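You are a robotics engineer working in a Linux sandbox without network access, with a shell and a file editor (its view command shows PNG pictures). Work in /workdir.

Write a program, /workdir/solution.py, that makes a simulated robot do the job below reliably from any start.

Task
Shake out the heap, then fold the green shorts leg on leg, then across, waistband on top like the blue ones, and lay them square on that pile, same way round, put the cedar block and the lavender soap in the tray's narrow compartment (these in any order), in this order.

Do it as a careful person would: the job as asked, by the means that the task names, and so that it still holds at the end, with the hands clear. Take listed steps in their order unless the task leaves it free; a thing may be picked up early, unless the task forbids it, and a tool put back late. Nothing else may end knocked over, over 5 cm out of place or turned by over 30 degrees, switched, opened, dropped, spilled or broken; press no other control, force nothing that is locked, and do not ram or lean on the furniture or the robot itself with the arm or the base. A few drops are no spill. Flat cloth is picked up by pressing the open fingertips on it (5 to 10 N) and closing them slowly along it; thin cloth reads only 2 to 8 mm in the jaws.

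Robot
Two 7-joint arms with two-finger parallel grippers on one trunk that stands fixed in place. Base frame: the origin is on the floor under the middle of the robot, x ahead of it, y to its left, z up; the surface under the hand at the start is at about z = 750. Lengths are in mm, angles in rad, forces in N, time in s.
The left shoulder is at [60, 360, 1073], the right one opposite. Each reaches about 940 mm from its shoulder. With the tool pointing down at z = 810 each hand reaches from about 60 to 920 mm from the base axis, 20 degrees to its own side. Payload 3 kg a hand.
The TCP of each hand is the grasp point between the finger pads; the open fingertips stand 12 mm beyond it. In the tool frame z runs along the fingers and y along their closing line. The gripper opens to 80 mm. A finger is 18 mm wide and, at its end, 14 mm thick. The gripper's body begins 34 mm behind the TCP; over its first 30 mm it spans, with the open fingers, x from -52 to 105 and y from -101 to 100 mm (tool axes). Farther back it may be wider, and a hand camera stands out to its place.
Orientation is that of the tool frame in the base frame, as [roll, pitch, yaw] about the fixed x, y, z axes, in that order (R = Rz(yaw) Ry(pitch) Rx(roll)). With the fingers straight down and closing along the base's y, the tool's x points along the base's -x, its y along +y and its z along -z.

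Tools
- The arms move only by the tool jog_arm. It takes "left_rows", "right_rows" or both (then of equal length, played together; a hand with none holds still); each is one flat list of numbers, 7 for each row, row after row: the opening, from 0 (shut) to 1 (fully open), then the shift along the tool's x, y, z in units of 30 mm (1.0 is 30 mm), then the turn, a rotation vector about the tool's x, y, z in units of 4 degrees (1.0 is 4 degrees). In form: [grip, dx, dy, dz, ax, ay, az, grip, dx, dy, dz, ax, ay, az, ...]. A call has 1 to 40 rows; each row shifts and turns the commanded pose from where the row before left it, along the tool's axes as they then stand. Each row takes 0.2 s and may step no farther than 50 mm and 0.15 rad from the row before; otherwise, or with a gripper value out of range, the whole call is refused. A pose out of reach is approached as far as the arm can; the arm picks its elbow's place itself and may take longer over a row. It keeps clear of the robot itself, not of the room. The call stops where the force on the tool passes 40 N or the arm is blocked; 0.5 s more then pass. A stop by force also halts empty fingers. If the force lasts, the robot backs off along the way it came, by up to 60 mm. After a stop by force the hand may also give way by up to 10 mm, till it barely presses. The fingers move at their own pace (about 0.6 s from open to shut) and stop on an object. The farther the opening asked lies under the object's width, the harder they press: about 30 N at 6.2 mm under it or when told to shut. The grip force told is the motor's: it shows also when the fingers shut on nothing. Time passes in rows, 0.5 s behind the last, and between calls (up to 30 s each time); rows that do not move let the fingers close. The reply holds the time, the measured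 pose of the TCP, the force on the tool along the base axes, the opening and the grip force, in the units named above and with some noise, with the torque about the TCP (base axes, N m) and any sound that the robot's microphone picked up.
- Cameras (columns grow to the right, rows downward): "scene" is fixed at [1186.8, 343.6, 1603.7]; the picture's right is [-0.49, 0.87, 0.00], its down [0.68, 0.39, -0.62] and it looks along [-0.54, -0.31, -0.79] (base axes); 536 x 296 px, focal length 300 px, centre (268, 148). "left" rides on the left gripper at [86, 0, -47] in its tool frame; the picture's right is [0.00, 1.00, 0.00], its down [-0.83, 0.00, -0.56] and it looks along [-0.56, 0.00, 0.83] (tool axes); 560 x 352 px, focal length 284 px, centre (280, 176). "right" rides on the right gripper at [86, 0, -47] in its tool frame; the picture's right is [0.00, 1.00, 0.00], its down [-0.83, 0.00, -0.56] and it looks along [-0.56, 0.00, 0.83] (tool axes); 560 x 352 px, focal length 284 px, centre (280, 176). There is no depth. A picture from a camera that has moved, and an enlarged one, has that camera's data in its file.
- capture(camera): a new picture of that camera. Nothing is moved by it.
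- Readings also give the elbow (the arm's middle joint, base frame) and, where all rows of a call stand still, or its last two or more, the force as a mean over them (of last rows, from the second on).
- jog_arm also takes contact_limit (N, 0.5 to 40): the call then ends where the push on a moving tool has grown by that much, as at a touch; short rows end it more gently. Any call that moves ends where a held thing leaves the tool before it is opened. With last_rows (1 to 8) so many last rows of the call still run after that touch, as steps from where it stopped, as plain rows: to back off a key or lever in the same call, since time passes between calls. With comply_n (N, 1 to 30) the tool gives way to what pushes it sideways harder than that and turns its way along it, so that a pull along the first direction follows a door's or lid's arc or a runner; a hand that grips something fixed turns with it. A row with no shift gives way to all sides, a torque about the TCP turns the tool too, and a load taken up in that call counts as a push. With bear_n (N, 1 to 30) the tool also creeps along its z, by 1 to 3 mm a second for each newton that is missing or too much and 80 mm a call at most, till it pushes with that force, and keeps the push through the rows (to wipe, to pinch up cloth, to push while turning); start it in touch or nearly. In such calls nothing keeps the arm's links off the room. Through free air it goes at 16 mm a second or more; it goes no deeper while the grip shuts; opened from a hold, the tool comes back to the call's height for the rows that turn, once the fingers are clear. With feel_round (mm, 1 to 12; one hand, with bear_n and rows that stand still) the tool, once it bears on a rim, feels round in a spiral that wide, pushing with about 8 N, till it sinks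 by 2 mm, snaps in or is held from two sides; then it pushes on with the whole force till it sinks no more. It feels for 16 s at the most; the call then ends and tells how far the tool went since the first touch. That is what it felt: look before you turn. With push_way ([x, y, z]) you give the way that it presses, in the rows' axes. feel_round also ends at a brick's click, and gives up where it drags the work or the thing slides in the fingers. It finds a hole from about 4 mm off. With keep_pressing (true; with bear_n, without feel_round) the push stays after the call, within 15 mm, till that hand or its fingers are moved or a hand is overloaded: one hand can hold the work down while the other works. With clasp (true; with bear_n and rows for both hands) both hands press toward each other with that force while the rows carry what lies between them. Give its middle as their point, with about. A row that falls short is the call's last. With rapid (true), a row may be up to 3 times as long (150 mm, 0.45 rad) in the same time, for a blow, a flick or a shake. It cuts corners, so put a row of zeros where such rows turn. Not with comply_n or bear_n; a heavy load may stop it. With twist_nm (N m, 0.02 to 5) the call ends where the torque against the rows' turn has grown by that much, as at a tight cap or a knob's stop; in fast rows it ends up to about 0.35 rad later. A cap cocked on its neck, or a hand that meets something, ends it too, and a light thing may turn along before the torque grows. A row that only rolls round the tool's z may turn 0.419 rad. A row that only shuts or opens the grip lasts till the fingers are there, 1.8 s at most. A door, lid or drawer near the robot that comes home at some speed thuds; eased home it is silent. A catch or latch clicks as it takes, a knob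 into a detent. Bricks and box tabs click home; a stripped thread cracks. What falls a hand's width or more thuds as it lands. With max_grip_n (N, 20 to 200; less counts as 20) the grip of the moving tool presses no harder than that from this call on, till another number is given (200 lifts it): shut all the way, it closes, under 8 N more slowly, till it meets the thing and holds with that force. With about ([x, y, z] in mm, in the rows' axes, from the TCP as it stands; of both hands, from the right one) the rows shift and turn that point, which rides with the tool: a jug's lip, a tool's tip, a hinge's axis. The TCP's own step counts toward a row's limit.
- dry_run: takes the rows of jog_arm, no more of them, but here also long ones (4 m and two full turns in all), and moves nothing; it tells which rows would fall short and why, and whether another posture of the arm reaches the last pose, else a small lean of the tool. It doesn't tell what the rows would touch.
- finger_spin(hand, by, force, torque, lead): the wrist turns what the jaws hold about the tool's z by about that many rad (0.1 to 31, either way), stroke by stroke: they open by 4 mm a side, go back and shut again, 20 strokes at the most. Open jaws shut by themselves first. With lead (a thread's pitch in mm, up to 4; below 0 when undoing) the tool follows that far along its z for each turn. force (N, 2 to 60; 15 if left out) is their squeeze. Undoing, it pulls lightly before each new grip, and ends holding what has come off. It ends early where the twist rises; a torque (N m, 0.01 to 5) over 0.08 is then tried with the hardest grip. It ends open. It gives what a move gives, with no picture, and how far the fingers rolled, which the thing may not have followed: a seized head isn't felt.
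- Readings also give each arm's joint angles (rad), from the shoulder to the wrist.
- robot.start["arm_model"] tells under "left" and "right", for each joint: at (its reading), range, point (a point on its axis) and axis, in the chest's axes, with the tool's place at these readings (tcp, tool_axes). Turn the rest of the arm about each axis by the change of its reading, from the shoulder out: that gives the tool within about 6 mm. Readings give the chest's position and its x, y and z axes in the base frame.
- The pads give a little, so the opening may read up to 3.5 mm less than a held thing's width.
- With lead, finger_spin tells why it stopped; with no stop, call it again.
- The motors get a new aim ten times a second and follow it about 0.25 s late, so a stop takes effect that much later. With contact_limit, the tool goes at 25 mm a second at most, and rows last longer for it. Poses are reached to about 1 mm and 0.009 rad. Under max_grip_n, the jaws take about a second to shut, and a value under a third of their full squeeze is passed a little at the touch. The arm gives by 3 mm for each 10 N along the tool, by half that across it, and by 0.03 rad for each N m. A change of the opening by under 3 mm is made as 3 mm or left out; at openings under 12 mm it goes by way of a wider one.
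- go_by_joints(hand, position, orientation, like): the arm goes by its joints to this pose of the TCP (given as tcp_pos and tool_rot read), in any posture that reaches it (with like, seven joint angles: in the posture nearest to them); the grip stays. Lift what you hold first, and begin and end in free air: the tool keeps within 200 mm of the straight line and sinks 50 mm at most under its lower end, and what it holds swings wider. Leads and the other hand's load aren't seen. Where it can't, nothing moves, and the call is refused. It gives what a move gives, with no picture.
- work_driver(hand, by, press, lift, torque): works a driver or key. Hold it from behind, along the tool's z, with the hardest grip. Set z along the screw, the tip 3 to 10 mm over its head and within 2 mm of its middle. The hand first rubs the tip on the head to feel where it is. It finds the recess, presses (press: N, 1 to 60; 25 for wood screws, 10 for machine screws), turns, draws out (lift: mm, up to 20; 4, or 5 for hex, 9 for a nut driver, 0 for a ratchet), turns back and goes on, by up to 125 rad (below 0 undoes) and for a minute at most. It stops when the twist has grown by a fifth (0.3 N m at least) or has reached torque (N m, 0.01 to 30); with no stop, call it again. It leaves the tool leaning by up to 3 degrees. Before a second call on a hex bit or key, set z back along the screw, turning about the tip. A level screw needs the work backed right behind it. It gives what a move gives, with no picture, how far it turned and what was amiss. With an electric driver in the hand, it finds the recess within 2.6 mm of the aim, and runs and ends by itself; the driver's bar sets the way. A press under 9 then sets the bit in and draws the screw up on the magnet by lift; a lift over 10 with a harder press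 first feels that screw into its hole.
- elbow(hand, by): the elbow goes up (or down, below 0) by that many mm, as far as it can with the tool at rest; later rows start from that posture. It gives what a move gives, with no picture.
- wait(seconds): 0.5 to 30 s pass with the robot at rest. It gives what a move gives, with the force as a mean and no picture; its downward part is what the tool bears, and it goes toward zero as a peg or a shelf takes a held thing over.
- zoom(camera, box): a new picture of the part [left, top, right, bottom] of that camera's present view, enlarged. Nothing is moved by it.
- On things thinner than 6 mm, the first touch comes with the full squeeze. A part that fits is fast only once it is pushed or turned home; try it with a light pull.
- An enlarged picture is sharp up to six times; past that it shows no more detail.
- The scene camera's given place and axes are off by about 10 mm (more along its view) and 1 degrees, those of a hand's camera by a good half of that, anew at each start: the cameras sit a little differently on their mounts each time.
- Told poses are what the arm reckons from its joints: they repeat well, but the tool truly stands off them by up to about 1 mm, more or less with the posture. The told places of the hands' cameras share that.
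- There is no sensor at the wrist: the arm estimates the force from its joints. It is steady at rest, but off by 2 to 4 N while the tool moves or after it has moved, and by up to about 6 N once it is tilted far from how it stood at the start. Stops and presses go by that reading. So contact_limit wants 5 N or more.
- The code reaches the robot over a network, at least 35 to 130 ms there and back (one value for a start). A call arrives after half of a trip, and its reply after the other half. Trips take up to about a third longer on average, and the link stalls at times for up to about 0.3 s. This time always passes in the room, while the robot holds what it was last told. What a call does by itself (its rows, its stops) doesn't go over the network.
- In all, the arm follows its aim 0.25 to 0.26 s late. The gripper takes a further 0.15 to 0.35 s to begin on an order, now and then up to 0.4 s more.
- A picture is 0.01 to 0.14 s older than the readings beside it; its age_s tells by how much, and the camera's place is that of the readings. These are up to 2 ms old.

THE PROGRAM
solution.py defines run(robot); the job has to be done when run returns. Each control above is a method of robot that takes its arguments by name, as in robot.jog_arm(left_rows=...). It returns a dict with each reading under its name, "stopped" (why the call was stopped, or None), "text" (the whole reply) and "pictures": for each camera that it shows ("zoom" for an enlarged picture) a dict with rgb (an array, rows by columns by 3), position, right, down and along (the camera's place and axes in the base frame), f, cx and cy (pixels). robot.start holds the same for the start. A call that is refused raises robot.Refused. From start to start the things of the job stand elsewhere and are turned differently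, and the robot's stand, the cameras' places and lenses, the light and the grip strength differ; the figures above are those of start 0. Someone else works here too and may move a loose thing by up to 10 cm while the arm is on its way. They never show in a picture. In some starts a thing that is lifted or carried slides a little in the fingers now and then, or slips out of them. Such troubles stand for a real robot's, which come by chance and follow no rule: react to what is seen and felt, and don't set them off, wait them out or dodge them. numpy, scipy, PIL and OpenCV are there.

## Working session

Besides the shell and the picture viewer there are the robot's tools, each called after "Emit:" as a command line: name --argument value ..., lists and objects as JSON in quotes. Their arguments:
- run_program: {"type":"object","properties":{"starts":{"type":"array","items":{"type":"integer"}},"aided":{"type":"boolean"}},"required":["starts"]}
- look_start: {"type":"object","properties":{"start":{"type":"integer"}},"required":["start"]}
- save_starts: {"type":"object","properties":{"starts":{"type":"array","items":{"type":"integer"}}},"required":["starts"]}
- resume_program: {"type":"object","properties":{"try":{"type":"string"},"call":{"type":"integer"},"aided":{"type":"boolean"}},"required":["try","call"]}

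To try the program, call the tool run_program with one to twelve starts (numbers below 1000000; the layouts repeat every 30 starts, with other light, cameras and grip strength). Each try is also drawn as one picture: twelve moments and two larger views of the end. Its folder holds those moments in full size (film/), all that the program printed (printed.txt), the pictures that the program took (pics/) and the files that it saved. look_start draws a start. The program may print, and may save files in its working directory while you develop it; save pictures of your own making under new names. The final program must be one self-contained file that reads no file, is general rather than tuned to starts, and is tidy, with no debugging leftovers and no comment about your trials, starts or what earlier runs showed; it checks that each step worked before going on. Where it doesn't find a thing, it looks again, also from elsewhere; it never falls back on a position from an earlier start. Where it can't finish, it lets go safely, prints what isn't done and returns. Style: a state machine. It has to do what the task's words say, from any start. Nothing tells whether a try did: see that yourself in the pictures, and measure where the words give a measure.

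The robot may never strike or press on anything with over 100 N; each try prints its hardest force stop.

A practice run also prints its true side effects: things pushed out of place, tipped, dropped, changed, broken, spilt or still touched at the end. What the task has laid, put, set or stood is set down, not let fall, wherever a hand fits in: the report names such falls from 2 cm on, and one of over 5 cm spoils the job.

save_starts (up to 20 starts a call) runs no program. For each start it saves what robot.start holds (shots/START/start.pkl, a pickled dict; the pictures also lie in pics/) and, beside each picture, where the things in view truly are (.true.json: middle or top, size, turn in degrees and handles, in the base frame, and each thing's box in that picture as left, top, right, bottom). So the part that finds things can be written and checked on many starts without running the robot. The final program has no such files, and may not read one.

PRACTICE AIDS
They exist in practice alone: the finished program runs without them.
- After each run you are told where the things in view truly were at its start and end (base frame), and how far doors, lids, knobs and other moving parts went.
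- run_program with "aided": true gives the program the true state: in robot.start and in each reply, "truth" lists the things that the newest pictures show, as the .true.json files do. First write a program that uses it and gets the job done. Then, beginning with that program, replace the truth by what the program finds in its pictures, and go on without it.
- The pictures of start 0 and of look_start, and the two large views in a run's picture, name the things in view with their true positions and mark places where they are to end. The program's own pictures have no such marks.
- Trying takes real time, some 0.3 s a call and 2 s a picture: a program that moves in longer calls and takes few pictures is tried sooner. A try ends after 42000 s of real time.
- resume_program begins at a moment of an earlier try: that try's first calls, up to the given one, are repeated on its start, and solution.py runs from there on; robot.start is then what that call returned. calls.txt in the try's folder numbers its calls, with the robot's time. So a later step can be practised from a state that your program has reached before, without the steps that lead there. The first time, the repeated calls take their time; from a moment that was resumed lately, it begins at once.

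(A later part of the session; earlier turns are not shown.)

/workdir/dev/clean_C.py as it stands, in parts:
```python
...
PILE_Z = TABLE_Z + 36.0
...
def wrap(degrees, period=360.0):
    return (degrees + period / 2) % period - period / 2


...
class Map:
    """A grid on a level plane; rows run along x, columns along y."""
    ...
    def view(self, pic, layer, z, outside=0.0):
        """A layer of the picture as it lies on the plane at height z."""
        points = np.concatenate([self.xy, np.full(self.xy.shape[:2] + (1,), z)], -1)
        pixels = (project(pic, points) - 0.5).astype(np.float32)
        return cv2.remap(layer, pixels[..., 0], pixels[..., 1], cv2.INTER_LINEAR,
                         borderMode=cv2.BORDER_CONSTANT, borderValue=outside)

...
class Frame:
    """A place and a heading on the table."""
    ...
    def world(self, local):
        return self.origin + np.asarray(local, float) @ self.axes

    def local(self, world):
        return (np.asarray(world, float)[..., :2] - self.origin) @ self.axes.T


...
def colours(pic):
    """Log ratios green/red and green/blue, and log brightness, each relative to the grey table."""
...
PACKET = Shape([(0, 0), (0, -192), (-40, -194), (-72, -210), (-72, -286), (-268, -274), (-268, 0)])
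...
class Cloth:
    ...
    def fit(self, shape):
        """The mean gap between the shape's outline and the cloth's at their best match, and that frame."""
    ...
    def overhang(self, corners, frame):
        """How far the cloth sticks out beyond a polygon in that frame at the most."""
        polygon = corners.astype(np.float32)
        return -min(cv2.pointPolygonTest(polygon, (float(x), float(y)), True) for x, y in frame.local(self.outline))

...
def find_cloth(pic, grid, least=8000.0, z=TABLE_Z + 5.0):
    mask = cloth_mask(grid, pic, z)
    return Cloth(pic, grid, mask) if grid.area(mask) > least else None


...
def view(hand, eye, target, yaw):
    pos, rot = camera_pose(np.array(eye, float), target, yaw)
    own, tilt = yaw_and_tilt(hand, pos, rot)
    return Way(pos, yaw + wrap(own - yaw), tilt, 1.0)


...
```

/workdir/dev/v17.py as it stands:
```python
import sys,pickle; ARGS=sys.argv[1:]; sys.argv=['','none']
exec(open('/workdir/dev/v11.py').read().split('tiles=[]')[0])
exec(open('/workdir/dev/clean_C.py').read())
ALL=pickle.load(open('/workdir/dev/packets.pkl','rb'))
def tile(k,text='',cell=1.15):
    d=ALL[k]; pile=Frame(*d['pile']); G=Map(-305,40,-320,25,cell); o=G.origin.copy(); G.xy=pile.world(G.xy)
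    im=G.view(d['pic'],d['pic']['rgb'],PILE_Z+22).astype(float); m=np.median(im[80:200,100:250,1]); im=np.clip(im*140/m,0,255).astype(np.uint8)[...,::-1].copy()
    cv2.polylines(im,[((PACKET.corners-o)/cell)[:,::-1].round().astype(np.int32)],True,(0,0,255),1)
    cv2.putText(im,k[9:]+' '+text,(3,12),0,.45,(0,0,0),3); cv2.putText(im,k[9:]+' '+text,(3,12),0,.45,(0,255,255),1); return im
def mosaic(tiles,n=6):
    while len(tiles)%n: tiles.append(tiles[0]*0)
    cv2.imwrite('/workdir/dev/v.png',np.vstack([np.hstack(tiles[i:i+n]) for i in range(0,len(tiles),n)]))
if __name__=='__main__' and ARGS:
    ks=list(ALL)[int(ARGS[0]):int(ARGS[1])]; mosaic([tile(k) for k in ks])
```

View /workdir/dev/v.png

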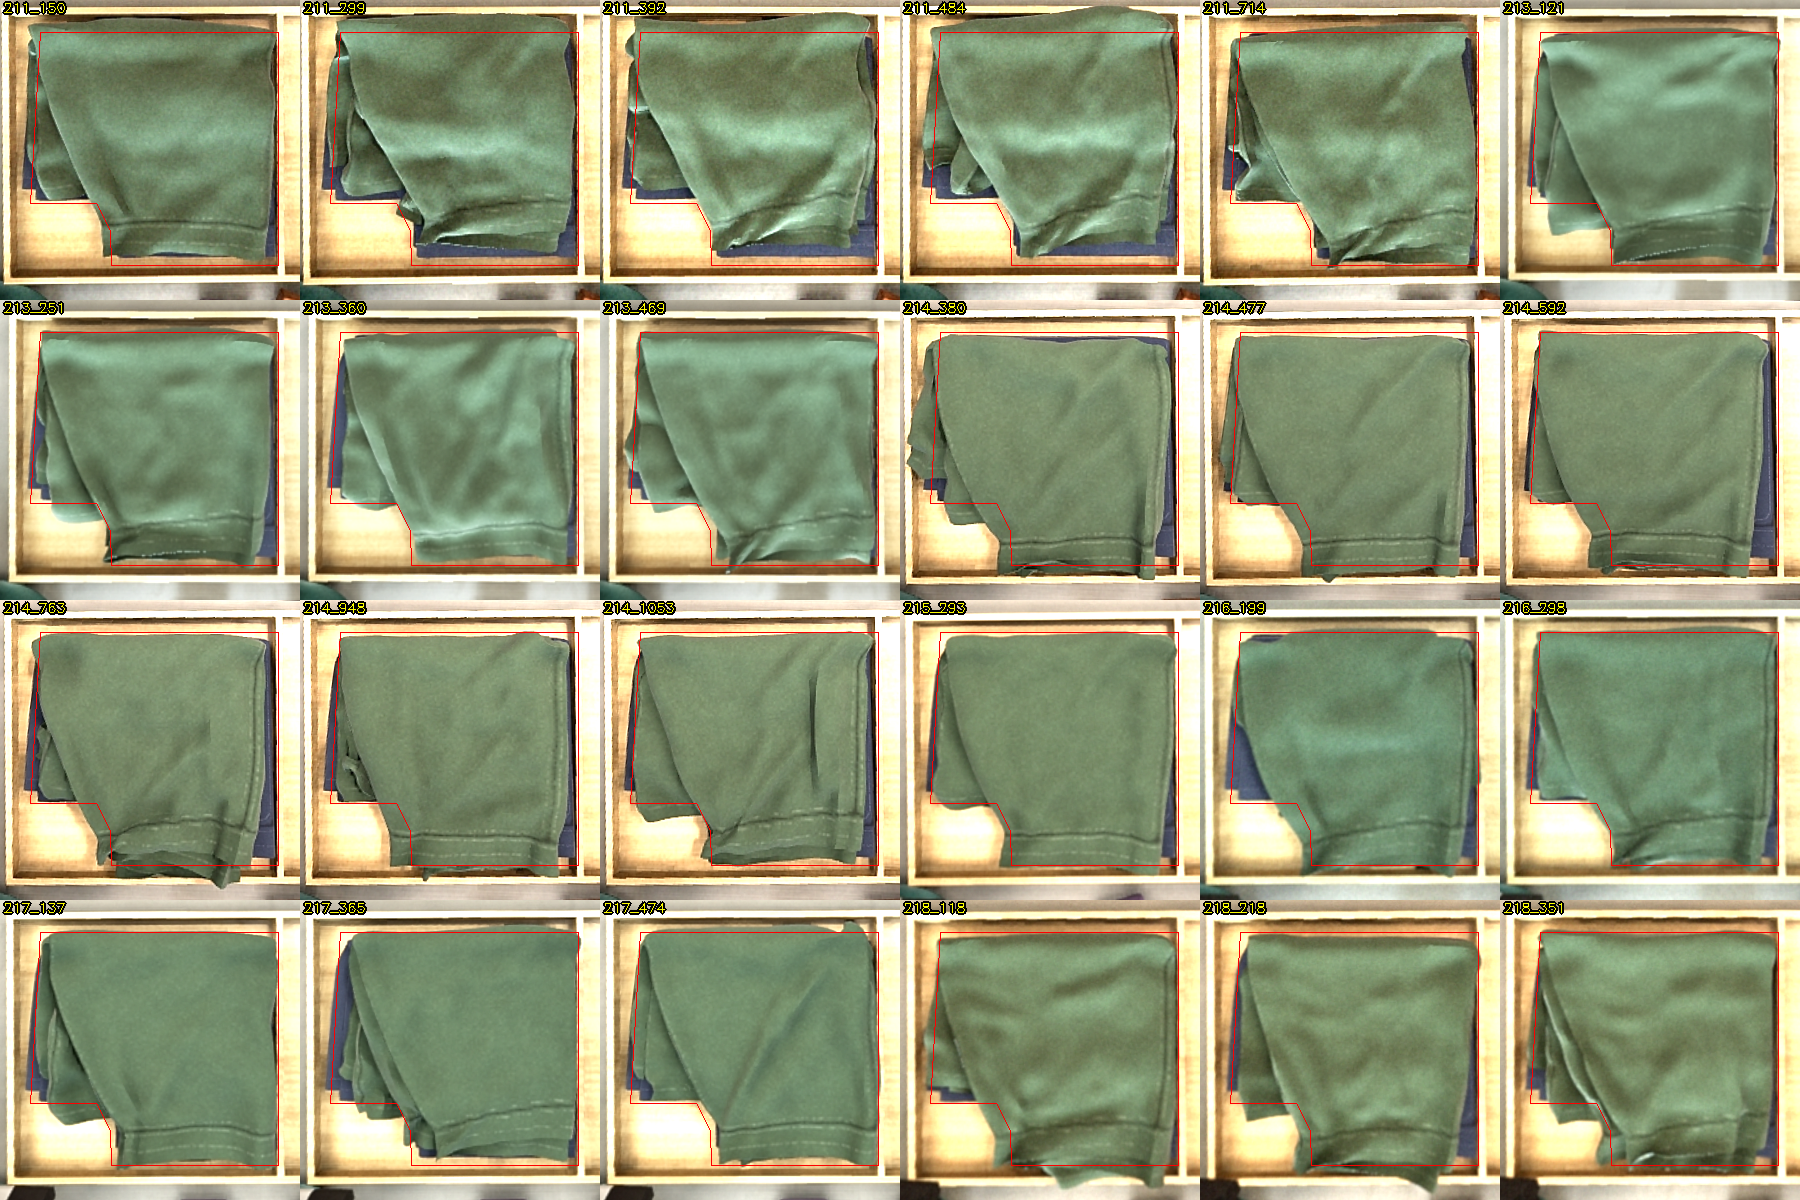

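```bash
cd /workdir && python3 dev/v17.py 39 58
```

```text
(no output)
```

View /workdir/dev/v.png

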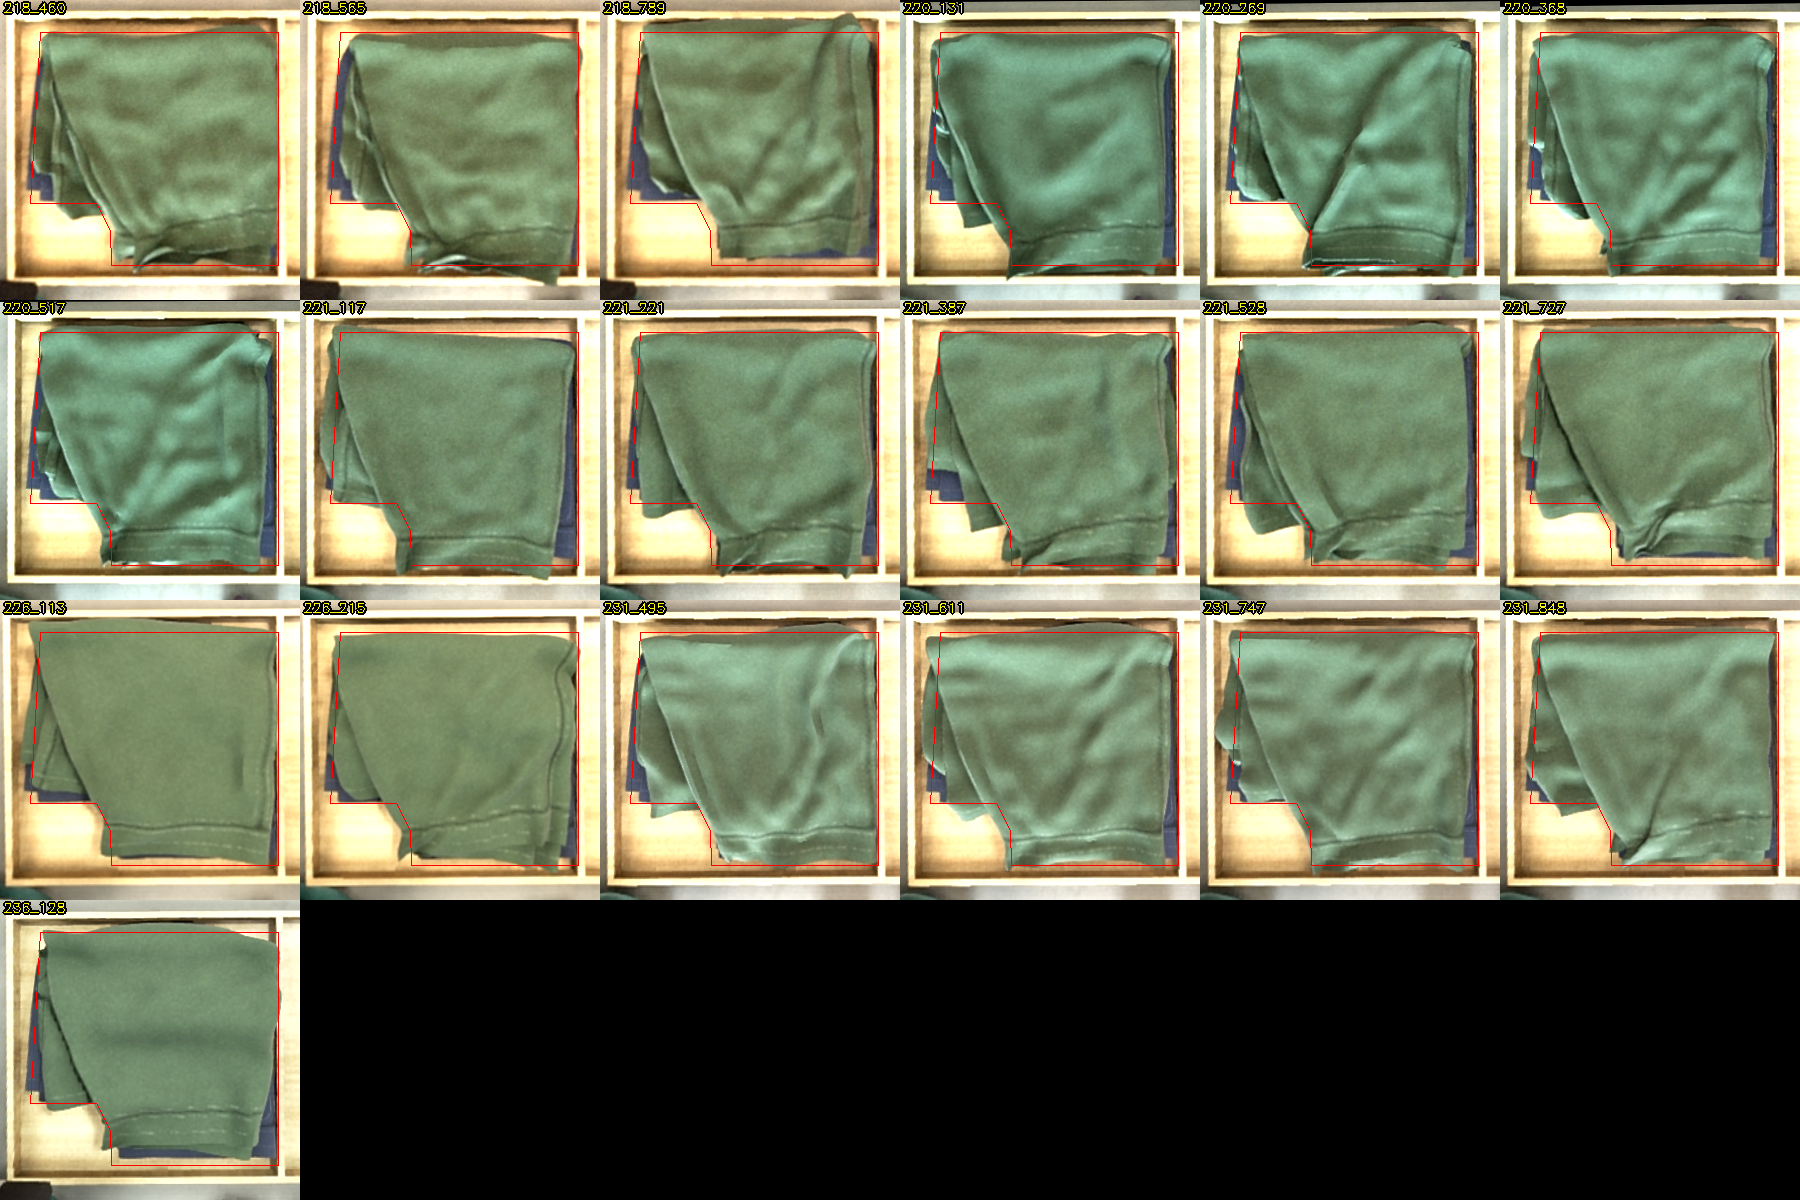

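```bash
cd /workdir && cat > dev/v18.py <<'EOF'
import sys; sys.argv=['']
exec(open('/workdir/dev/v17.py').read())
R={}
for k,d in ALL.items():
    pile=Frame(*d['pile']); x,y=d['tray'][0]; c=find_cloth(d['pic'],Map(x-260,x+260,y-320,y+320,1.5),20000,PILE_Z+22)
    l=pile.local(c.outline); g,fr=c.fit(PACKET); mid=pile.local(fr.world(PACKET.middle))-PACKET.middle
    fold=np.median(l[(l[:,0]<-200)&(abs(l[:,1]+135)<100),0])+268; waist=np.median(l[(l[:,0]>-60)&(abs(l[:,1]+96)<65),0])
    h=l[(l[:,1]<-230)&(l[:,1]>-255)&(l[:,0]>-150),0]; hem=np.median(h)+72 if len(h) else -60
    side=np.median(l[(l[:,1]>-60)&(abs(l[:,0]+134)<100),1]); seam=np.median(l[(l[:,1]<-230)&(abs(l[:,0]+180)<60),1])+280
    G=Map(-235,-65,-190,-35,2); G.xy=pile.world(G.xy); L=G.view(d['pic'],colours(d['pic'])[...,2].copy(),PILE_Z+24); pr=ndimage.gaussian_filter1d(L.mean(1),3); t=np.arange(len(pr)); pr-=np.polyval(np.polyfit(t,pr,1),t)
    R[k]=dict(l=l,gap=g,yaw=wrap(fr.yaw-pile.yaw),mid=mid,area=c.area/PACKET.area,own=c.overhang(PACKET.hull,fr),ownn=c.overhang(PACKET.corners,fr),hull=c.overhang(PACKET.hull,pile),notch=c.overhang(PACKET.corners,pile),fold=fold,waist=waist,hem=hem,side=side,seam=seam,ridge=np.ptp(pr))
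    r=R[k]; print(k[9:],f"pile {pile.origin.round()} {pile.yaw:4.1f} | mid {mid[0]:3.0f} {mid[1]:3.0f} yaw {r['yaw']:4.1f} | fold {fold:3.0f} waist {waist:3.0f} hem {hem:3.0f} side {side:3.0f} seam {seam:3.0f} tot {waist+hem-2*fold:3.0f} | own {r['own']:2.0f} ownn {r['ownn']:2.0f} hull {r['hull']:2.0f} notch {r['notch']:2.0f} area {r['area']:.2f} ridge {r['ridge']:.2f}")
pickle.dump(R,open('/workdir/dev/packets_R.pkl','wb'))
EOF
python3 dev/v18.py
```

```text
172_202 pile [ 688. -243.] -1.7 | mid  -7  -8 yaw  1.7 | fold  -6 waist -13 hem   2 side  -8 seam -12 tot   1 | own  8 ownn  8 hull 16 notch 16 area 0.98 ridge 0.34
174_152 pile [ 670. -246.] -1.2 | mid  -6  -4 yaw  0.8 | fold  -5 waist -12 hem   2 side  -8 seam  -2 tot   0 | own  4 ownn 10 hull  8 notch  8 area 0.96 ridge 0.40
175_203 pile [ 680. -241.] -0.3 | mid  -4 -10 yaw -0.9 | fold  -2 waist  -8 hem -12 side -14 seam  -4 tot -16 | own  2 ownn  8 hull  8 notch 15 area 0.94 ridge 0.14
177_126 pile [ 672. -246.] -2.0 | mid   3  -6 yaw  1.3 | fold   1 waist  -3 hem  18 side  -7 seam  -9 tot  13 | own 11 ownn 15 hull 16 notch 21 area 1.01 ridge 0.07
178_130 pile [ 660. -237.] -0.6 | mid   5 -13 yaw -1.0 | fold   4 waist   9 hem  18 side -19 seam  -3 tot  18 | own  8 ownn 17 hull 13 notch 20 area 0.98 ridge 0.12
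179_154 pile [ 677. -240.] -1.0 | mid   3 -11 yaw  0.7 | fold   4 waist  -4 hem  12 side -13 seam  -3 tot   0 | own  4 ownn  9 hull 11 notch 14 area 0.96 ridge 0.09
180_119 pile [ 683. -242.] -2.7 | mid  -3  -6 yaw  0.2 | fold  -3 waist  -5 hem  -3 side  -6 seam  -4 tot  -2 | own  8 ownn  8 hull  9 notch  9 area 1.00 ridge 0.07
182_115 pile [ 676. -284.] -0.4 | mid   6  -6 yaw  1.0 | fold   9 waist  -5 hem  32 side  -9 seam   1 tot  10 | own  5 ownn 28 hull 15 notch 37 area 0.95 ridge 0.08
189_168 pile [ 672. -288.] -3.0 | mid   5  -2 yaw  0.6 | fold   6 waist  -3 hem  26 side  -9 seam  12 tot  10 | own  5 ownn 21 hull  9 notch 28 area 0.94 ridge 0.24
189_268 pile [ 672. -288.] -3.0 | mid   4  -1 yaw  2.7 | fold   7 waist  -6 hem  24 side  -7 seam   5 tot   4 | own  1 ownn 16 hull  5 notch 26 area 0.94 ridge 0.17
194_126 pile [ 672. -275.]  0.7 | mid   2  -2 yaw  0.6 | fold   1 waist  -2 hem  10 side  -7 seam   7 tot   6 | own 14 ownn 14 hull 16 notch 17 area 0.97 ridge 0.04
194_226 pile [ 672. -276.]  0.7 | mid  14  -2 yaw  4.8 | fold  15 waist   5 hem  39 side  -3 seam  -4 tot  14 | own 11 ownn 27 hull 28 notch 50 area 0.99 ridge 0.03
194_323 pile [ 672. -277.]  0.7 | mid   4  -5 yaw  0.6 | fold   6 waist  -4 hem  19 side  -6 seam  -1 tot   3 | own  4 ownn 13 hull  8 notch 19 area 0.97 ridge 0.03
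198_199 pile [ 674. -243.] -2.8 | mid   9  -4 yaw  0.1 | fold   8 waist   6 hem  19 side  -5 seam  -2 tot   8 | own  5 ownn 18 hull 14 notch 25 area 0.98 ridge 0.13
203_114 pile [ 716. -297.] -0.3 | mid   5  -4 yaw -0.9 | fold   6 waist  -1 hem  16 side  -7 seam   9 tot   4 | own  2 ownn 15 hull  8 notch 18 area 0.96 ridge 0.08
211_150 pile [ 689. -245.] -0.7 | mid -11  -9 yaw -0.6 | fold -12 waist -13 hem  -6 side  -7 seam  -7 tot   6 | own  5 ownn 10 hull 16 notch 16 area 1.00 ridge 0.40
211_299 pile [ 689. -245.] -0.7 | mid -19  -7 yaw  0.6 | fold -19 waist -21 hem  -9 side  -9 seam  -7 tot   8 | own  5 ownn  9 hull 20 notch 20 area 0.97 ridge 0.55
211_392 pile [ 688. -245.] -0.3 | mid -19  -8 yaw  2.1 | fold -13 waist -25 hem -15 side  -9 seam  -6 tot -15 | own  4 ownn  4 hull 21 notch 21 area 0.95 ridge 0.44
211_484 pile [ 688. -245.] -0.3 | mid -21  -6 yaw  3.1 | fold -21 waist -25 hem -11 side  -6 seam  -9 tot   6 | own  8 ownn  8 hull 30 notch 30 area 0.98 ridge 0.42
211_714 pile [ 688. -245.] -0.7 | mid  -5  -6 yaw  3.1 | fold  -5 waist  -6 hem  -3 side  -6 seam  -6 tot   1 | own 10 ownn 10 hull 11 notch 11 area 0.97 ridge 0.30
213_121 pile [ 682. -239.]  0.0 | mid  -2  -4 yaw  1.0 | fold  -3 waist -10 hem  34 side  -6 seam  -2 tot  30 | own 11 ownn 36 hull 13 notch 36 area 0.98 ridge 0.21
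213_251 pile [ 681. -240.]  0.0 | mid  -3  -6 yaw -0.5 | fold  -2 waist  -8 hem  21 side -12 seam   4 tot  18 | own  4 ownn 26 hull  5 notch 22 area 0.94 ridge 0.15
213_360 pile [ 682. -239.]  0.0 | mid  -2  -1 yaw  1.3 | fold   0 waist -10 hem   6 side -10 seam  12 tot  -4 | own  4 ownn  8 hull  3 notch  8 area 0.91 ridge 0.14
213_469 pile [ 681. -240.]  0.0 | mid  -2  -3 yaw  0.8 | fold  -0 waist  -6 hem   9 side  -7 seam   0 tot   4 | own  5 ownn 11 hull  9 notch 10 area 0.96 ridge 0.14
214_380 pile [ 662. -232.]  1.7 | mid   8 -17 yaw -1.9 | fold   9 waist   7 hem  24 side -15 seam -23 tot  13 | own 13 ownn 21 hull 29 notch 29 area 1.00 ridge 0.03
214_477 pile [ 663. -232.]  1.5 | mid   6 -13 yaw -1.5 | fold   5 waist   7 hem   1 side -15 seam  -9 tot  -3 | own 13 ownn 13 hull 18 notch 18 area 0.98 ridge 0.04
214_592 pile [ 662. -232.]  1.8 | mid   3 -16 yaw -2.8 | fold   3 waist   3 hem  -0 side -20 seam  -1 tot  -2 | own  8 ownn  8 hull 15 notch 26 area 0.96 ridge 0.07
214_763 pile [ 662. -232.]  1.8 | mid   5 -13 yaw -3.4 | fold   3 waist  11 hem  -4 side -17 seam   4 tot   1 | own 16 ownn 16 hull 26 notch 26 area 0.95 ridge 0.06
214_948 pile [ 662. -231.]  1.7 | mid   4 -10 yaw -2.7 | fold   5 waist   4 hem  -4 side -14 seam   3 tot  -9 | own 10 ownn 10 hull 14 notch 23 area 0.96 ridge 0.05
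214_1053 pile [ 662. -232.]  1.7 | mid   1  -9 yaw  1.4 | fold   5 waist  -7 hem  17 side -15 seam  -1 tot   1 | own  5 ownn 17 hull  4 notch 21 area 0.94 ridge 0.04
215_293 pile [ 677. -246.]  0.0 | mid   3  -5 yaw -1.6 | fold   4 waist  -0 hem   6 side  -6 seam   2 tot  -2 | own  6 ownn  8 hull 12 notch 12 area 0.96 ridge 0.04
216_199 pile [ 682. -238.]  0.0 | mid   1  -5 yaw -1.9 | fold  -3 waist  -1 hem -16 side  -6 seam   2 tot -11 | own 11 ownn 15 hull 14 notch 18 area 0.96 ridge 0.17
216_298 pile [ 681. -239.]  0.0 | mid  -3  -4 yaw -0.2 | fold  -2 waist  -6 hem  -6 side  -5 seam  -1 tot  -8 | own  7 ownn  7 hull  6 notch  6 area 0.97 ridge 0.05
217_137 pile [ 680. -240.] -0.3 | mid  -0  -0 yaw  0.5 | fold  -0 waist  -6 hem  24 side  -4 seam   2 tot  18 | own  4 ownn 25 hull  3 notch 25 area 0.97 ridge 0.06
217_365 pile [ 680. -240.] -0.3 | mid  -5   2 yaw  0.7 | fold  -3 waist -12 hem  11 side  -4 seam  17 tot   5 | own  4 ownn 21 hull  9 notch 18 area 0.94 ridge 0.03
217_474 pile [ 680. -240.] -0.3 | mid  -6  -0 yaw  1.4 | fold  -4 waist -10 hem  -3 side  -2 seam  -2 tot  -5 | own  8 ownn  8 hull 12 notch 12 area 0.97 ridge 0.03
218_118 pile [ 669. -252.]  1.8 | mid   5  -6 yaw -3.3 | fold   3 waist  14 hem -12 side  -4 seam  -3 tot  -5 | own 20 ownn 20 hull 26 notch 26 area 1.02 ridge 0.18
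218_218 pile [ 669. -251.]  1.8 | mid   8  -7 yaw -3.6 | fold   7 waist  10 hem  15 side -11 seam   7 tot  11 | own 16 ownn 18 hull 30 notch 30 area 0.97 ridge 0.20
218_351 pile [ 668. -251.]  2.2 | mid   2  -6 yaw -1.9 | fold   2 waist   2 hem  21 side  -8 seam  -1 tot  19 | own  5 ownn 25 hull  7 notch 23 area 0.98 ridge 0.22
218_460 pile [ 668. -251.]  2.0 | mid   0   0 yaw  1.2 | fold   4 waist  -3 hem  15 side  -2 seam   2 tot   5 | own  7 ownn 16 hull  8 notch 18 area 0.98 ridge 0.21
218_565 pile [ 668. -251.]  2.2 | mid   5   2 yaw -2.3 | fold   2 waist   7 hem   6 side  -3 seam  10 tot   8 | own 14 ownn 14 hull 22 notch 22 area 0.97 ridge 0.23
218_789 pile [ 667. -251.]  2.2 | mid -14  -2 yaw  0.6 | fold -13 waist -14 hem -14 side  -8 seam   5 tot  -1 | own  5 ownn  5 hull 19 notch 19 area 0.94 ridge 0.19
220_131 pile [ 665. -239.] -0.3 | mid   5 -11 yaw -0.8 | fold   3 waist   8 hem  21 side -18 seam  -1 tot  23 | own  8 ownn 24 hull 12 notch 27 area 0.96 ridge 0.15
220_269 pile [ 666. -240.] -0.3 | mid   2  -7 yaw -1.2 | fold   2 waist   5 hem  -3 side -13 seam   2 tot  -2 | own 11 ownn 11 hull 12 notch 12 area 0.96 ridge 0.28
220_368 pile [ 665. -241.]  0.0 | mid   0 -11 yaw -0.2 | fold   0 waist  -2 hem  12 side -15 seam  -6 tot  10 | own 11 ownn 18 hull 11 notch 18 area 0.96 ridge 0.19
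220_517 pile [ 665. -240.]  0.0 | mid  -5  -8 yaw -2.3 | fold  -6 waist  -2 hem  -6 side -14 seam   5 tot   4 | own 10 ownn 10 hull 12 notch 12 area 0.95 ridge 0.17
221_117 pile [ 669. -248.]  1.0 | mid   3 -15 yaw -3.8 | fold   5 waist   3 hem   2 side -17 seam -12 tot  -5 | own 10 ownn 10 hull 17 notch 19 area 0.99 ridge 0.07
221_221 pile [ 670. -248.]  0.7 | mid   2  -5 yaw  0.9 | fold  -1 waist   2 hem  11 side -11 seam   1 tot  15 | own 13 ownn 14 hull 13 notch 17 area 0.97 ridge 0.10
221_387 pile [ 669. -249.]  0.7 | mid   1  -8 yaw -2.2 | fold   3 waist   2 hem   2 side  -7 seam  -8 tot  -2 | own  7 ownn 29 hull 12 notch 31 area 0.98 ridge 0.11
221_528 pile [ 668. -248.]  1.0 | mid  -3  -8 yaw  1.3 | fold  -1 waist  -7 hem  32 side -15 seam  10 tot  28 | own  9 ownn 35 hull 10 notch 35 area 0.95 ridge 0.09
221_727 pile [ 669. -248.]  0.7 | mid  -6  -7 yaw  2.8 | fold  -6 waist -14 hem  14 side  -8 seam -10 tot  11 | own  8 ownn 19 hull 14 notch 18 area 0.98 ridge 0.06
226_113 pile [ 683. -251.]  0.4 | mid -11  -6 yaw -2.0 | fold -12 waist -11 hem -14 side  -5 seam  -8 tot  -1 | own 10 ownn 10 hull 17 notch 17 area 1.02 ridge 0.04
226_215 pile [ 683. -251.]  0.4 | mid  -1  -7 yaw -1.9 | fold   3 waist  -8 hem  -5 side  -8 seam  -4 tot -19 | own  5 ownn  5 hull  7 notch 14 area 0.96 ridge 0.05
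231_495 pile [ 667. -258.]  0.4 | mid  -0   0 yaw  2.6 | fold   2 waist  -6 hem  13 side  -4 seam   1 tot   5 | own  5 ownn 11 hull  8 notch 16 area 0.96 ridge 0.18
231_611 pile [ 667. -259.]  0.4 | mid  -2 -11 yaw  1.2 | fold  -3 waist  -6 hem  19 side -11 seam -12 tot  19 | own  7 ownn 20 hull 15 notch 21 area 0.99 ridge 0.19
231_747 pile [ 667. -259.]  0.4 | mid  -0 -10 yaw -0.6 | fold  -0 waist  -2 hem  -3 side  -8 seam -11 tot  -5 | own 12 ownn 12 hull 22 notch 22 area 0.99 ridge 0.18
231_848 pile [ 667. -258.]  0.5 | mid  -2  -7 yaw  1.7 | fold  -2 waist  -6 hem  12 side -11 seam  -3 tot   9 | own  5 ownn 13 hull  8 notch 14 area 0.97 ridge 0.14
236_128 pile [ 685. -255.] -0.3 | mid  -8  -3 yaw -1.5 | fold  -6 waist -17 hem   6 side  -8 seam   4 tot   1 | own  4 ownn 20 hull 10 notch 10 area 0.93 ridge 0.20
```

```bash
cd /workdir && sed -n 60,306p dev/core.py; sed -n 125,146p runs/038_start211/calls.txt | tr '\n' ';'; cat runs/038_start211/pics/150_right.json
```

```text
def at(xy, z):
    return np.array([xy[0], xy[1], z], float)


def turn(axis, degrees):
    return Rotation.from_rotvec(unit(axis) * np.radians(degrees)).as_matrix()


def down(yaw):
    """Fingers down. At yaw 0 they close along y and the camera is on the robot's side."""
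    return turn(UP, yaw) @ np.diag([-1.0, 1.0, -1.0])


def tip_toward(rot, way, degrees):
    """Swings the fingers toward a level direction."""
    return turn([way[1], -way[0], 0.0], degrees) @ rot


def wrist_state(hand, pos, rot):
    """Distance from the shoulder to the wrist's centre, and the roll of the last joint."""
    back = SHOULDER[hand] - (pos - WRIST_BACK * rot[:, 2])
    inward = unit(back - rot[:, 2] * (back @ rot[:, 2]))
    roll = np.degrees(np.arctan2(-np.cross(inward, rot[:, 0]) @ rot[:, 2], inward @ rot[:, 0]))
    return np.linalg.norm(back - WRIST_OFFSET * inward), wrap(SIDE[hand] * roll + 45.0) - 45.0


def within_reach(hand, pos, rot):
    """The orientation, leaned outward or inward just as far as it takes to reach the position."""
    outward = unit((pos - SHOULDER[hand])[:2])
    if wrist_state(hand, pos, rot)[0] < WRIST_NEAR:
        outward = -outward
    best = None
    for lean in np.arange(0.0, 71.0, 1.0):
        leaned = tip_toward(rot, outward, lean)
        stretch = wrist_state(hand, pos, leaned)[0]
        excess = max(stretch - WRIST_REACH, WRIST_NEAR - stretch)
        if excess <= 0.0:
            return leaned
        if best is None or excess < best[0]:
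            best = excess, leaned
    return best[1]


def lowest_height(rot):
    """How low the TCP may go with the gripper's body still well clear of the table."""
    return TABLE_Z + 14.0 - (BODY @ rot.T)[:, 2].min()


def camera_pose(eye, target, yaw):
    """Tool pose that puts a hand's camera at the eye, looking at the target."""
    along = unit(np.asarray(target, float) - eye)
    right = at(direction(yaw + 90.0), 0.0)
    right = unit(right - along * (right @ along))
    rot = np.stack([right, np.cross(along, right), along], 1) @ CAMERA_AXES.T
    rot = Rotation.from_matrix(rot).as_matrix()
    return np.asarray(eye, float) - rot @ CAMERA_AT, rot


def project(pic, points):
    rel = np.asarray(points, float) - pic["position"]
    depth = np.maximum(rel @ pic["along"], 1.0)
    return np.stack([pic["cx"] + pic["f"] * (rel @ pic["right"]) / depth,
                     pic["cy"] + pic["f"] * (rel @ pic["down"]) / depth], -1)


def unproject(pic, pixels, z):
    pixels = np.asarray(pixels, float)
    ray = ((pixels[..., :1] - pic["cx"]) * pic["right"]
           + (pixels[..., 1:] - pic["cy"]) * pic["down"]) / pic["f"] + pic["along"]
    return pic["position"] + ray * ((z - pic["position"][2]) / ray[..., 2:])


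# ---------------------------------------------------------------- the arms

class Way:
    """A waypoint of one hand. What is left out stays as it was."""

    def __init__(self, pos=None, yaw=None, tilt=None, grip=None):
        self.pos, self.yaw, self.tilt, self.grip = pos, yaw, tilt, grip


def tilt_toward(way, degrees):
    """A tilt: the level vector toward which the fingers swing, as long as the angle."""
    return unit(way[:2]) * degrees


def orientation(yaw, tilt):
    angle = np.linalg.norm(tilt)
    return tip_toward(down(yaw), tilt, angle) if angle > 1e-6 else down(yaw)


def yaw_and_tilt(hand, pos, rot):
    """Splits an orientation into a tilt and the yaw on the wrist's own side of its limits."""
    angle = np.degrees(np.arccos(np.clip(-rot[2, 2], -1.0, 1.0)))
    tilt = tilt_toward(rot[:2, 2], angle)
    upright = tip_toward(rot, tilt, -angle) if angle > 1e-6 else rot
    return wrist_yaw(hand, pos, heading(-upright[:2, 0])), tilt


def wrist_yaw(hand, pos, yaw):
    middle = heading(pos - SHOULDER[hand]) - 45.0 * SIDE[hand]
    return middle + wrap(yaw - middle)


class Arms:
    """Both arms, moved through waypoints in the base frame."""

    def __init__(self, robot):
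        self.robot = robot
        self.last = robot.start
        self.grip = {h: self.gap(h) / 80.0 if self.gap(h) > 15.0 else 0.0 for h in HANDS}
        self.grip = {h: min(g, 1.0) for h, g in self.grip.items()}
        self.aim = {h: (self.pos(h), self.rot(h)) for h in HANDS}
        self.wish = {h: yaw_and_tilt(h, *self.aim[h]) for h in HANDS}

    def pos(self, hand):
        return np.array(self.last[hand + "_tcp_pos"], float)

    def rot(self, hand):
        return Rotation.from_euler("xyz", self.last[hand + "_tool_rot"]).as_matrix()

    def gap(self, hand):
        return float(self.last[hand + "_finger_gap"])

    def force(self, hand):
        return np.array(self.last[hand + "_force"], float)

    def call(self, name, **arguments):
        reply = getattr(self.robot, name)(**arguments)
        if "left_tcp_pos" in reply:
            self.last = reply
        return reply

    def picture(self, camera):
        return self.call("capture", camera=camera)["pictures"][camera]

    def jump(self, hand, pos, rot):
        """Goes to a pose by the joints, in the posture that leaves them most room."""
        with suppress(self.robot.Refused):
            self.call("go_by_joints", hand=hand, position=[float(v) for v in pos], like=EASY_POSTURE,
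                      orientation=[float(v) for v in Rotation.from_matrix(rot).as_euler("xyz")])
            self.aim[hand] = self.pos(hand), self.rot(hand)
            self.wish[hand] = yaw_and_tilt(hand, *self.aim[hand])

    def wound_up(self, hand):
        """Over many moves the shoulder's joints wind up against each other."""
        joints = self.last[hand + "_joint angles"]
        return max(abs(joints[0]), abs(joints[2])) > 0.8

    def ease(self, hand):
        """Rolls the hand back if its last joint is near an end."""
        roll = self.last[hand + "_joint angles"][6]
        back = SIDE[hand] * np.sign(roll - np.clip(roll, *ROLL_RANGE))
        if back:
            pos, rot = self.aim[hand]
            self.play({hand: [(pos, rot @ turn(UP, back * angle), self.grip[hand]) for angle in (8, 16, 24, 32)]})
            self.wish[hand] = yaw_and_tilt(hand, *self.aim[hand])

    def rows(self, hand, track):
        pos, rot = self.aim[hand]
        rows = []
        for next_pos, next_rot, grip in track:
            shift = rot.T @ (next_pos - pos) / 30.0
            spin = Rotation.from_matrix(rot.T @ next_rot).as_rotvec() / np.radians(4.0)
            rows += [float(v) for v in (grip, *shift, *spin)]
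            pos, rot = next_pos, next_rot
        return rows

    def play(self, tracks, **options):
        """Plays tracks of (position, orientation, grip). True if all hands got to their ends."""
        length = len(next(iter(tracks.values())))
        for first in range(0, length, 40):
            parts = {h: track[first:first + 40] for h, track in tracks.items()}
            reply = self.call("jog_arm", **{h + "_rows": self.rows(h, p) for h, p in parts.items()},
                              **options)
            arrived = not reply["stopped"]
            for hand, part in parts.items():
                pos, rot, self.grip[hand] = part[-1]
                there = (np.linalg.norm(self.pos(hand) - pos) < 12.0
                         and Rotation.from_matrix(rot.T @ self.rot(hand)).magnitude() < 0.08)
                if there and not reply["stopped"] and "bear_n" not in options:
                    self.aim[hand] = pos, rot
                else:
                    self.aim[hand] = self.pos(hand), self.rot(hand)
                    if not there and "bear_n" not in options:
                        self.wish[hand] = yaw_and_tilt(hand, *self.aim[hand])
                        arrived = False
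            if not arrived:
                return False
        return True

    def plan(self, ways, step, spin):
        state = {h: (self.aim[h][0], *self.wish[h], self.grip[h]) for h in ways}
        tracks = {h: [] for h in ways}
        for leg in zip(*ways.values()):
            goal = {h: tuple(old if new is None else new for old, new in
                             zip(state[h], (w.pos, w.yaw, w.tilt, w.grip))) for h, w in zip(ways, leg)}
            before = {h: tracks[h][-1][1] if tracks[h] else self.aim[h][1] for h in ways}
            count = max(max(np.linalg.norm(np.asarray(goal[h][0]) - state[h][0]) / step,
                            np.hypot(goal[h][1] - state[h][1],
                                     np.linalg.norm(goal[h][2] - state[h][2])) / spin)
                        for h in ways)
            count = max(int(np.ceil(count - 1e-6)), 1)
            samples = {h: [self.sample(h, state[h], goal[h], (i + 1) / count) for i in range(count)]
                       for h in ways}
            for i in range(count):
                swing = max(np.degrees(Rotation.from_matrix(before[h].T @ samples[h][i][1]).magnitude())
                            for h in ways)
                pieces = max(int(np.ceil(swing / (spin + 0.3))), 1)
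                for h in ways:
                    start = tracks[h][-1][0] if tracks[h] else self.aim[h][0]
                    pos, rot, grip = samples[h][i]
                    twist = Rotation.from_matrix(before[h].T @ rot).as_rotvec()
                    tracks[h] += [(start + (pos - start) * t,
                                   before[h] @ Rotation.from_rotvec(twist * t).as_matrix(), grip)
                                  for t in np.arange(1, pieces + 1) / pieces]
                    before[h] = rot
            state = goal
        for h in ways:
            self.wish[h] = state[h][1], np.asarray(state[h][2], float)
        return tracks

    @staticmethod
    def sample(hand, start, goal, t):
        pos, yaw, tilt = (a + (np.asarray(b, float) - a) * t for a, b in zip(start[:3], goal[:3]))
        rot = within_reach(hand, pos, orientation(yaw, tilt))
        return at(pos, max(pos[2], lowest_height(rot))), rot, goal[3]

    def reaches(self, ways):
        """Whether the hands can go through these waypoints together. Nothing moves."""
        wish = dict(self.wish)
        tracks = self.plan(ways, 100.0, 17.0)
        self.wish = wish
        reply = self.robot.dry_run(**{h + "_rows": self.rows(h, track[:40]) for h, track in tracks.items()})
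        return not any(f"{hand} hand would fall short" in reply for hand in ways)

    def move(self, ways, step=48.0, hold=0, **options):
        """Moves the named hands together, each through its own list of waypoints."""
        ways = {h: w if isinstance(w, list) else [w] for h, w in ways.items()}
        longest = max(len(w) for w in ways.values())
        ways = {h: w + [Way()] * (longest - len(w)) for h, w in ways.items()}
        if step > 49.0:
            options["rapid"] = True
        tracks = self.plan(ways, step, 17.0 if step > 49.0 else 8.0)
        return self.play({h: t + t[-1:] * hold for h, t in tracks.items()}, **options)
125 272.8 s jog_arm;126 274.1 s jog_arm;127 275.8 s jog_arm;128 282.2 s jog_arm;129 283.6 s jog_arm;130 286.3 s jog_arm;131 286.4 s capture;132 288.1 s jog_arm;133 289.3 s jog_arm;134 293.8 s jog_arm;135 297.8 s jog_arm;136 300.7 s jog_arm;137 300.8 s capture;138 304.6 s jog_arm;139 306.1 s jog_arm;140 307.7 s jog_arm;141 307.7 s capture;142 309.4 s jog_arm;143 311.2 s jog_arm;144 312.4 s jog_arm;145 316.8 s jog_arm;146 319.7 s jog_arm;{"position": [472.6, -339.3, 1196.4], "right": [0.0019, 1.0, -0.0005], "down": [0.9739, -0.0017, 0.227], "along": [0.227, -0.001, -0.9739], "f": 283.5, "cx": 280.0, "cy": 176.0, "age_s": 0.05}
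```

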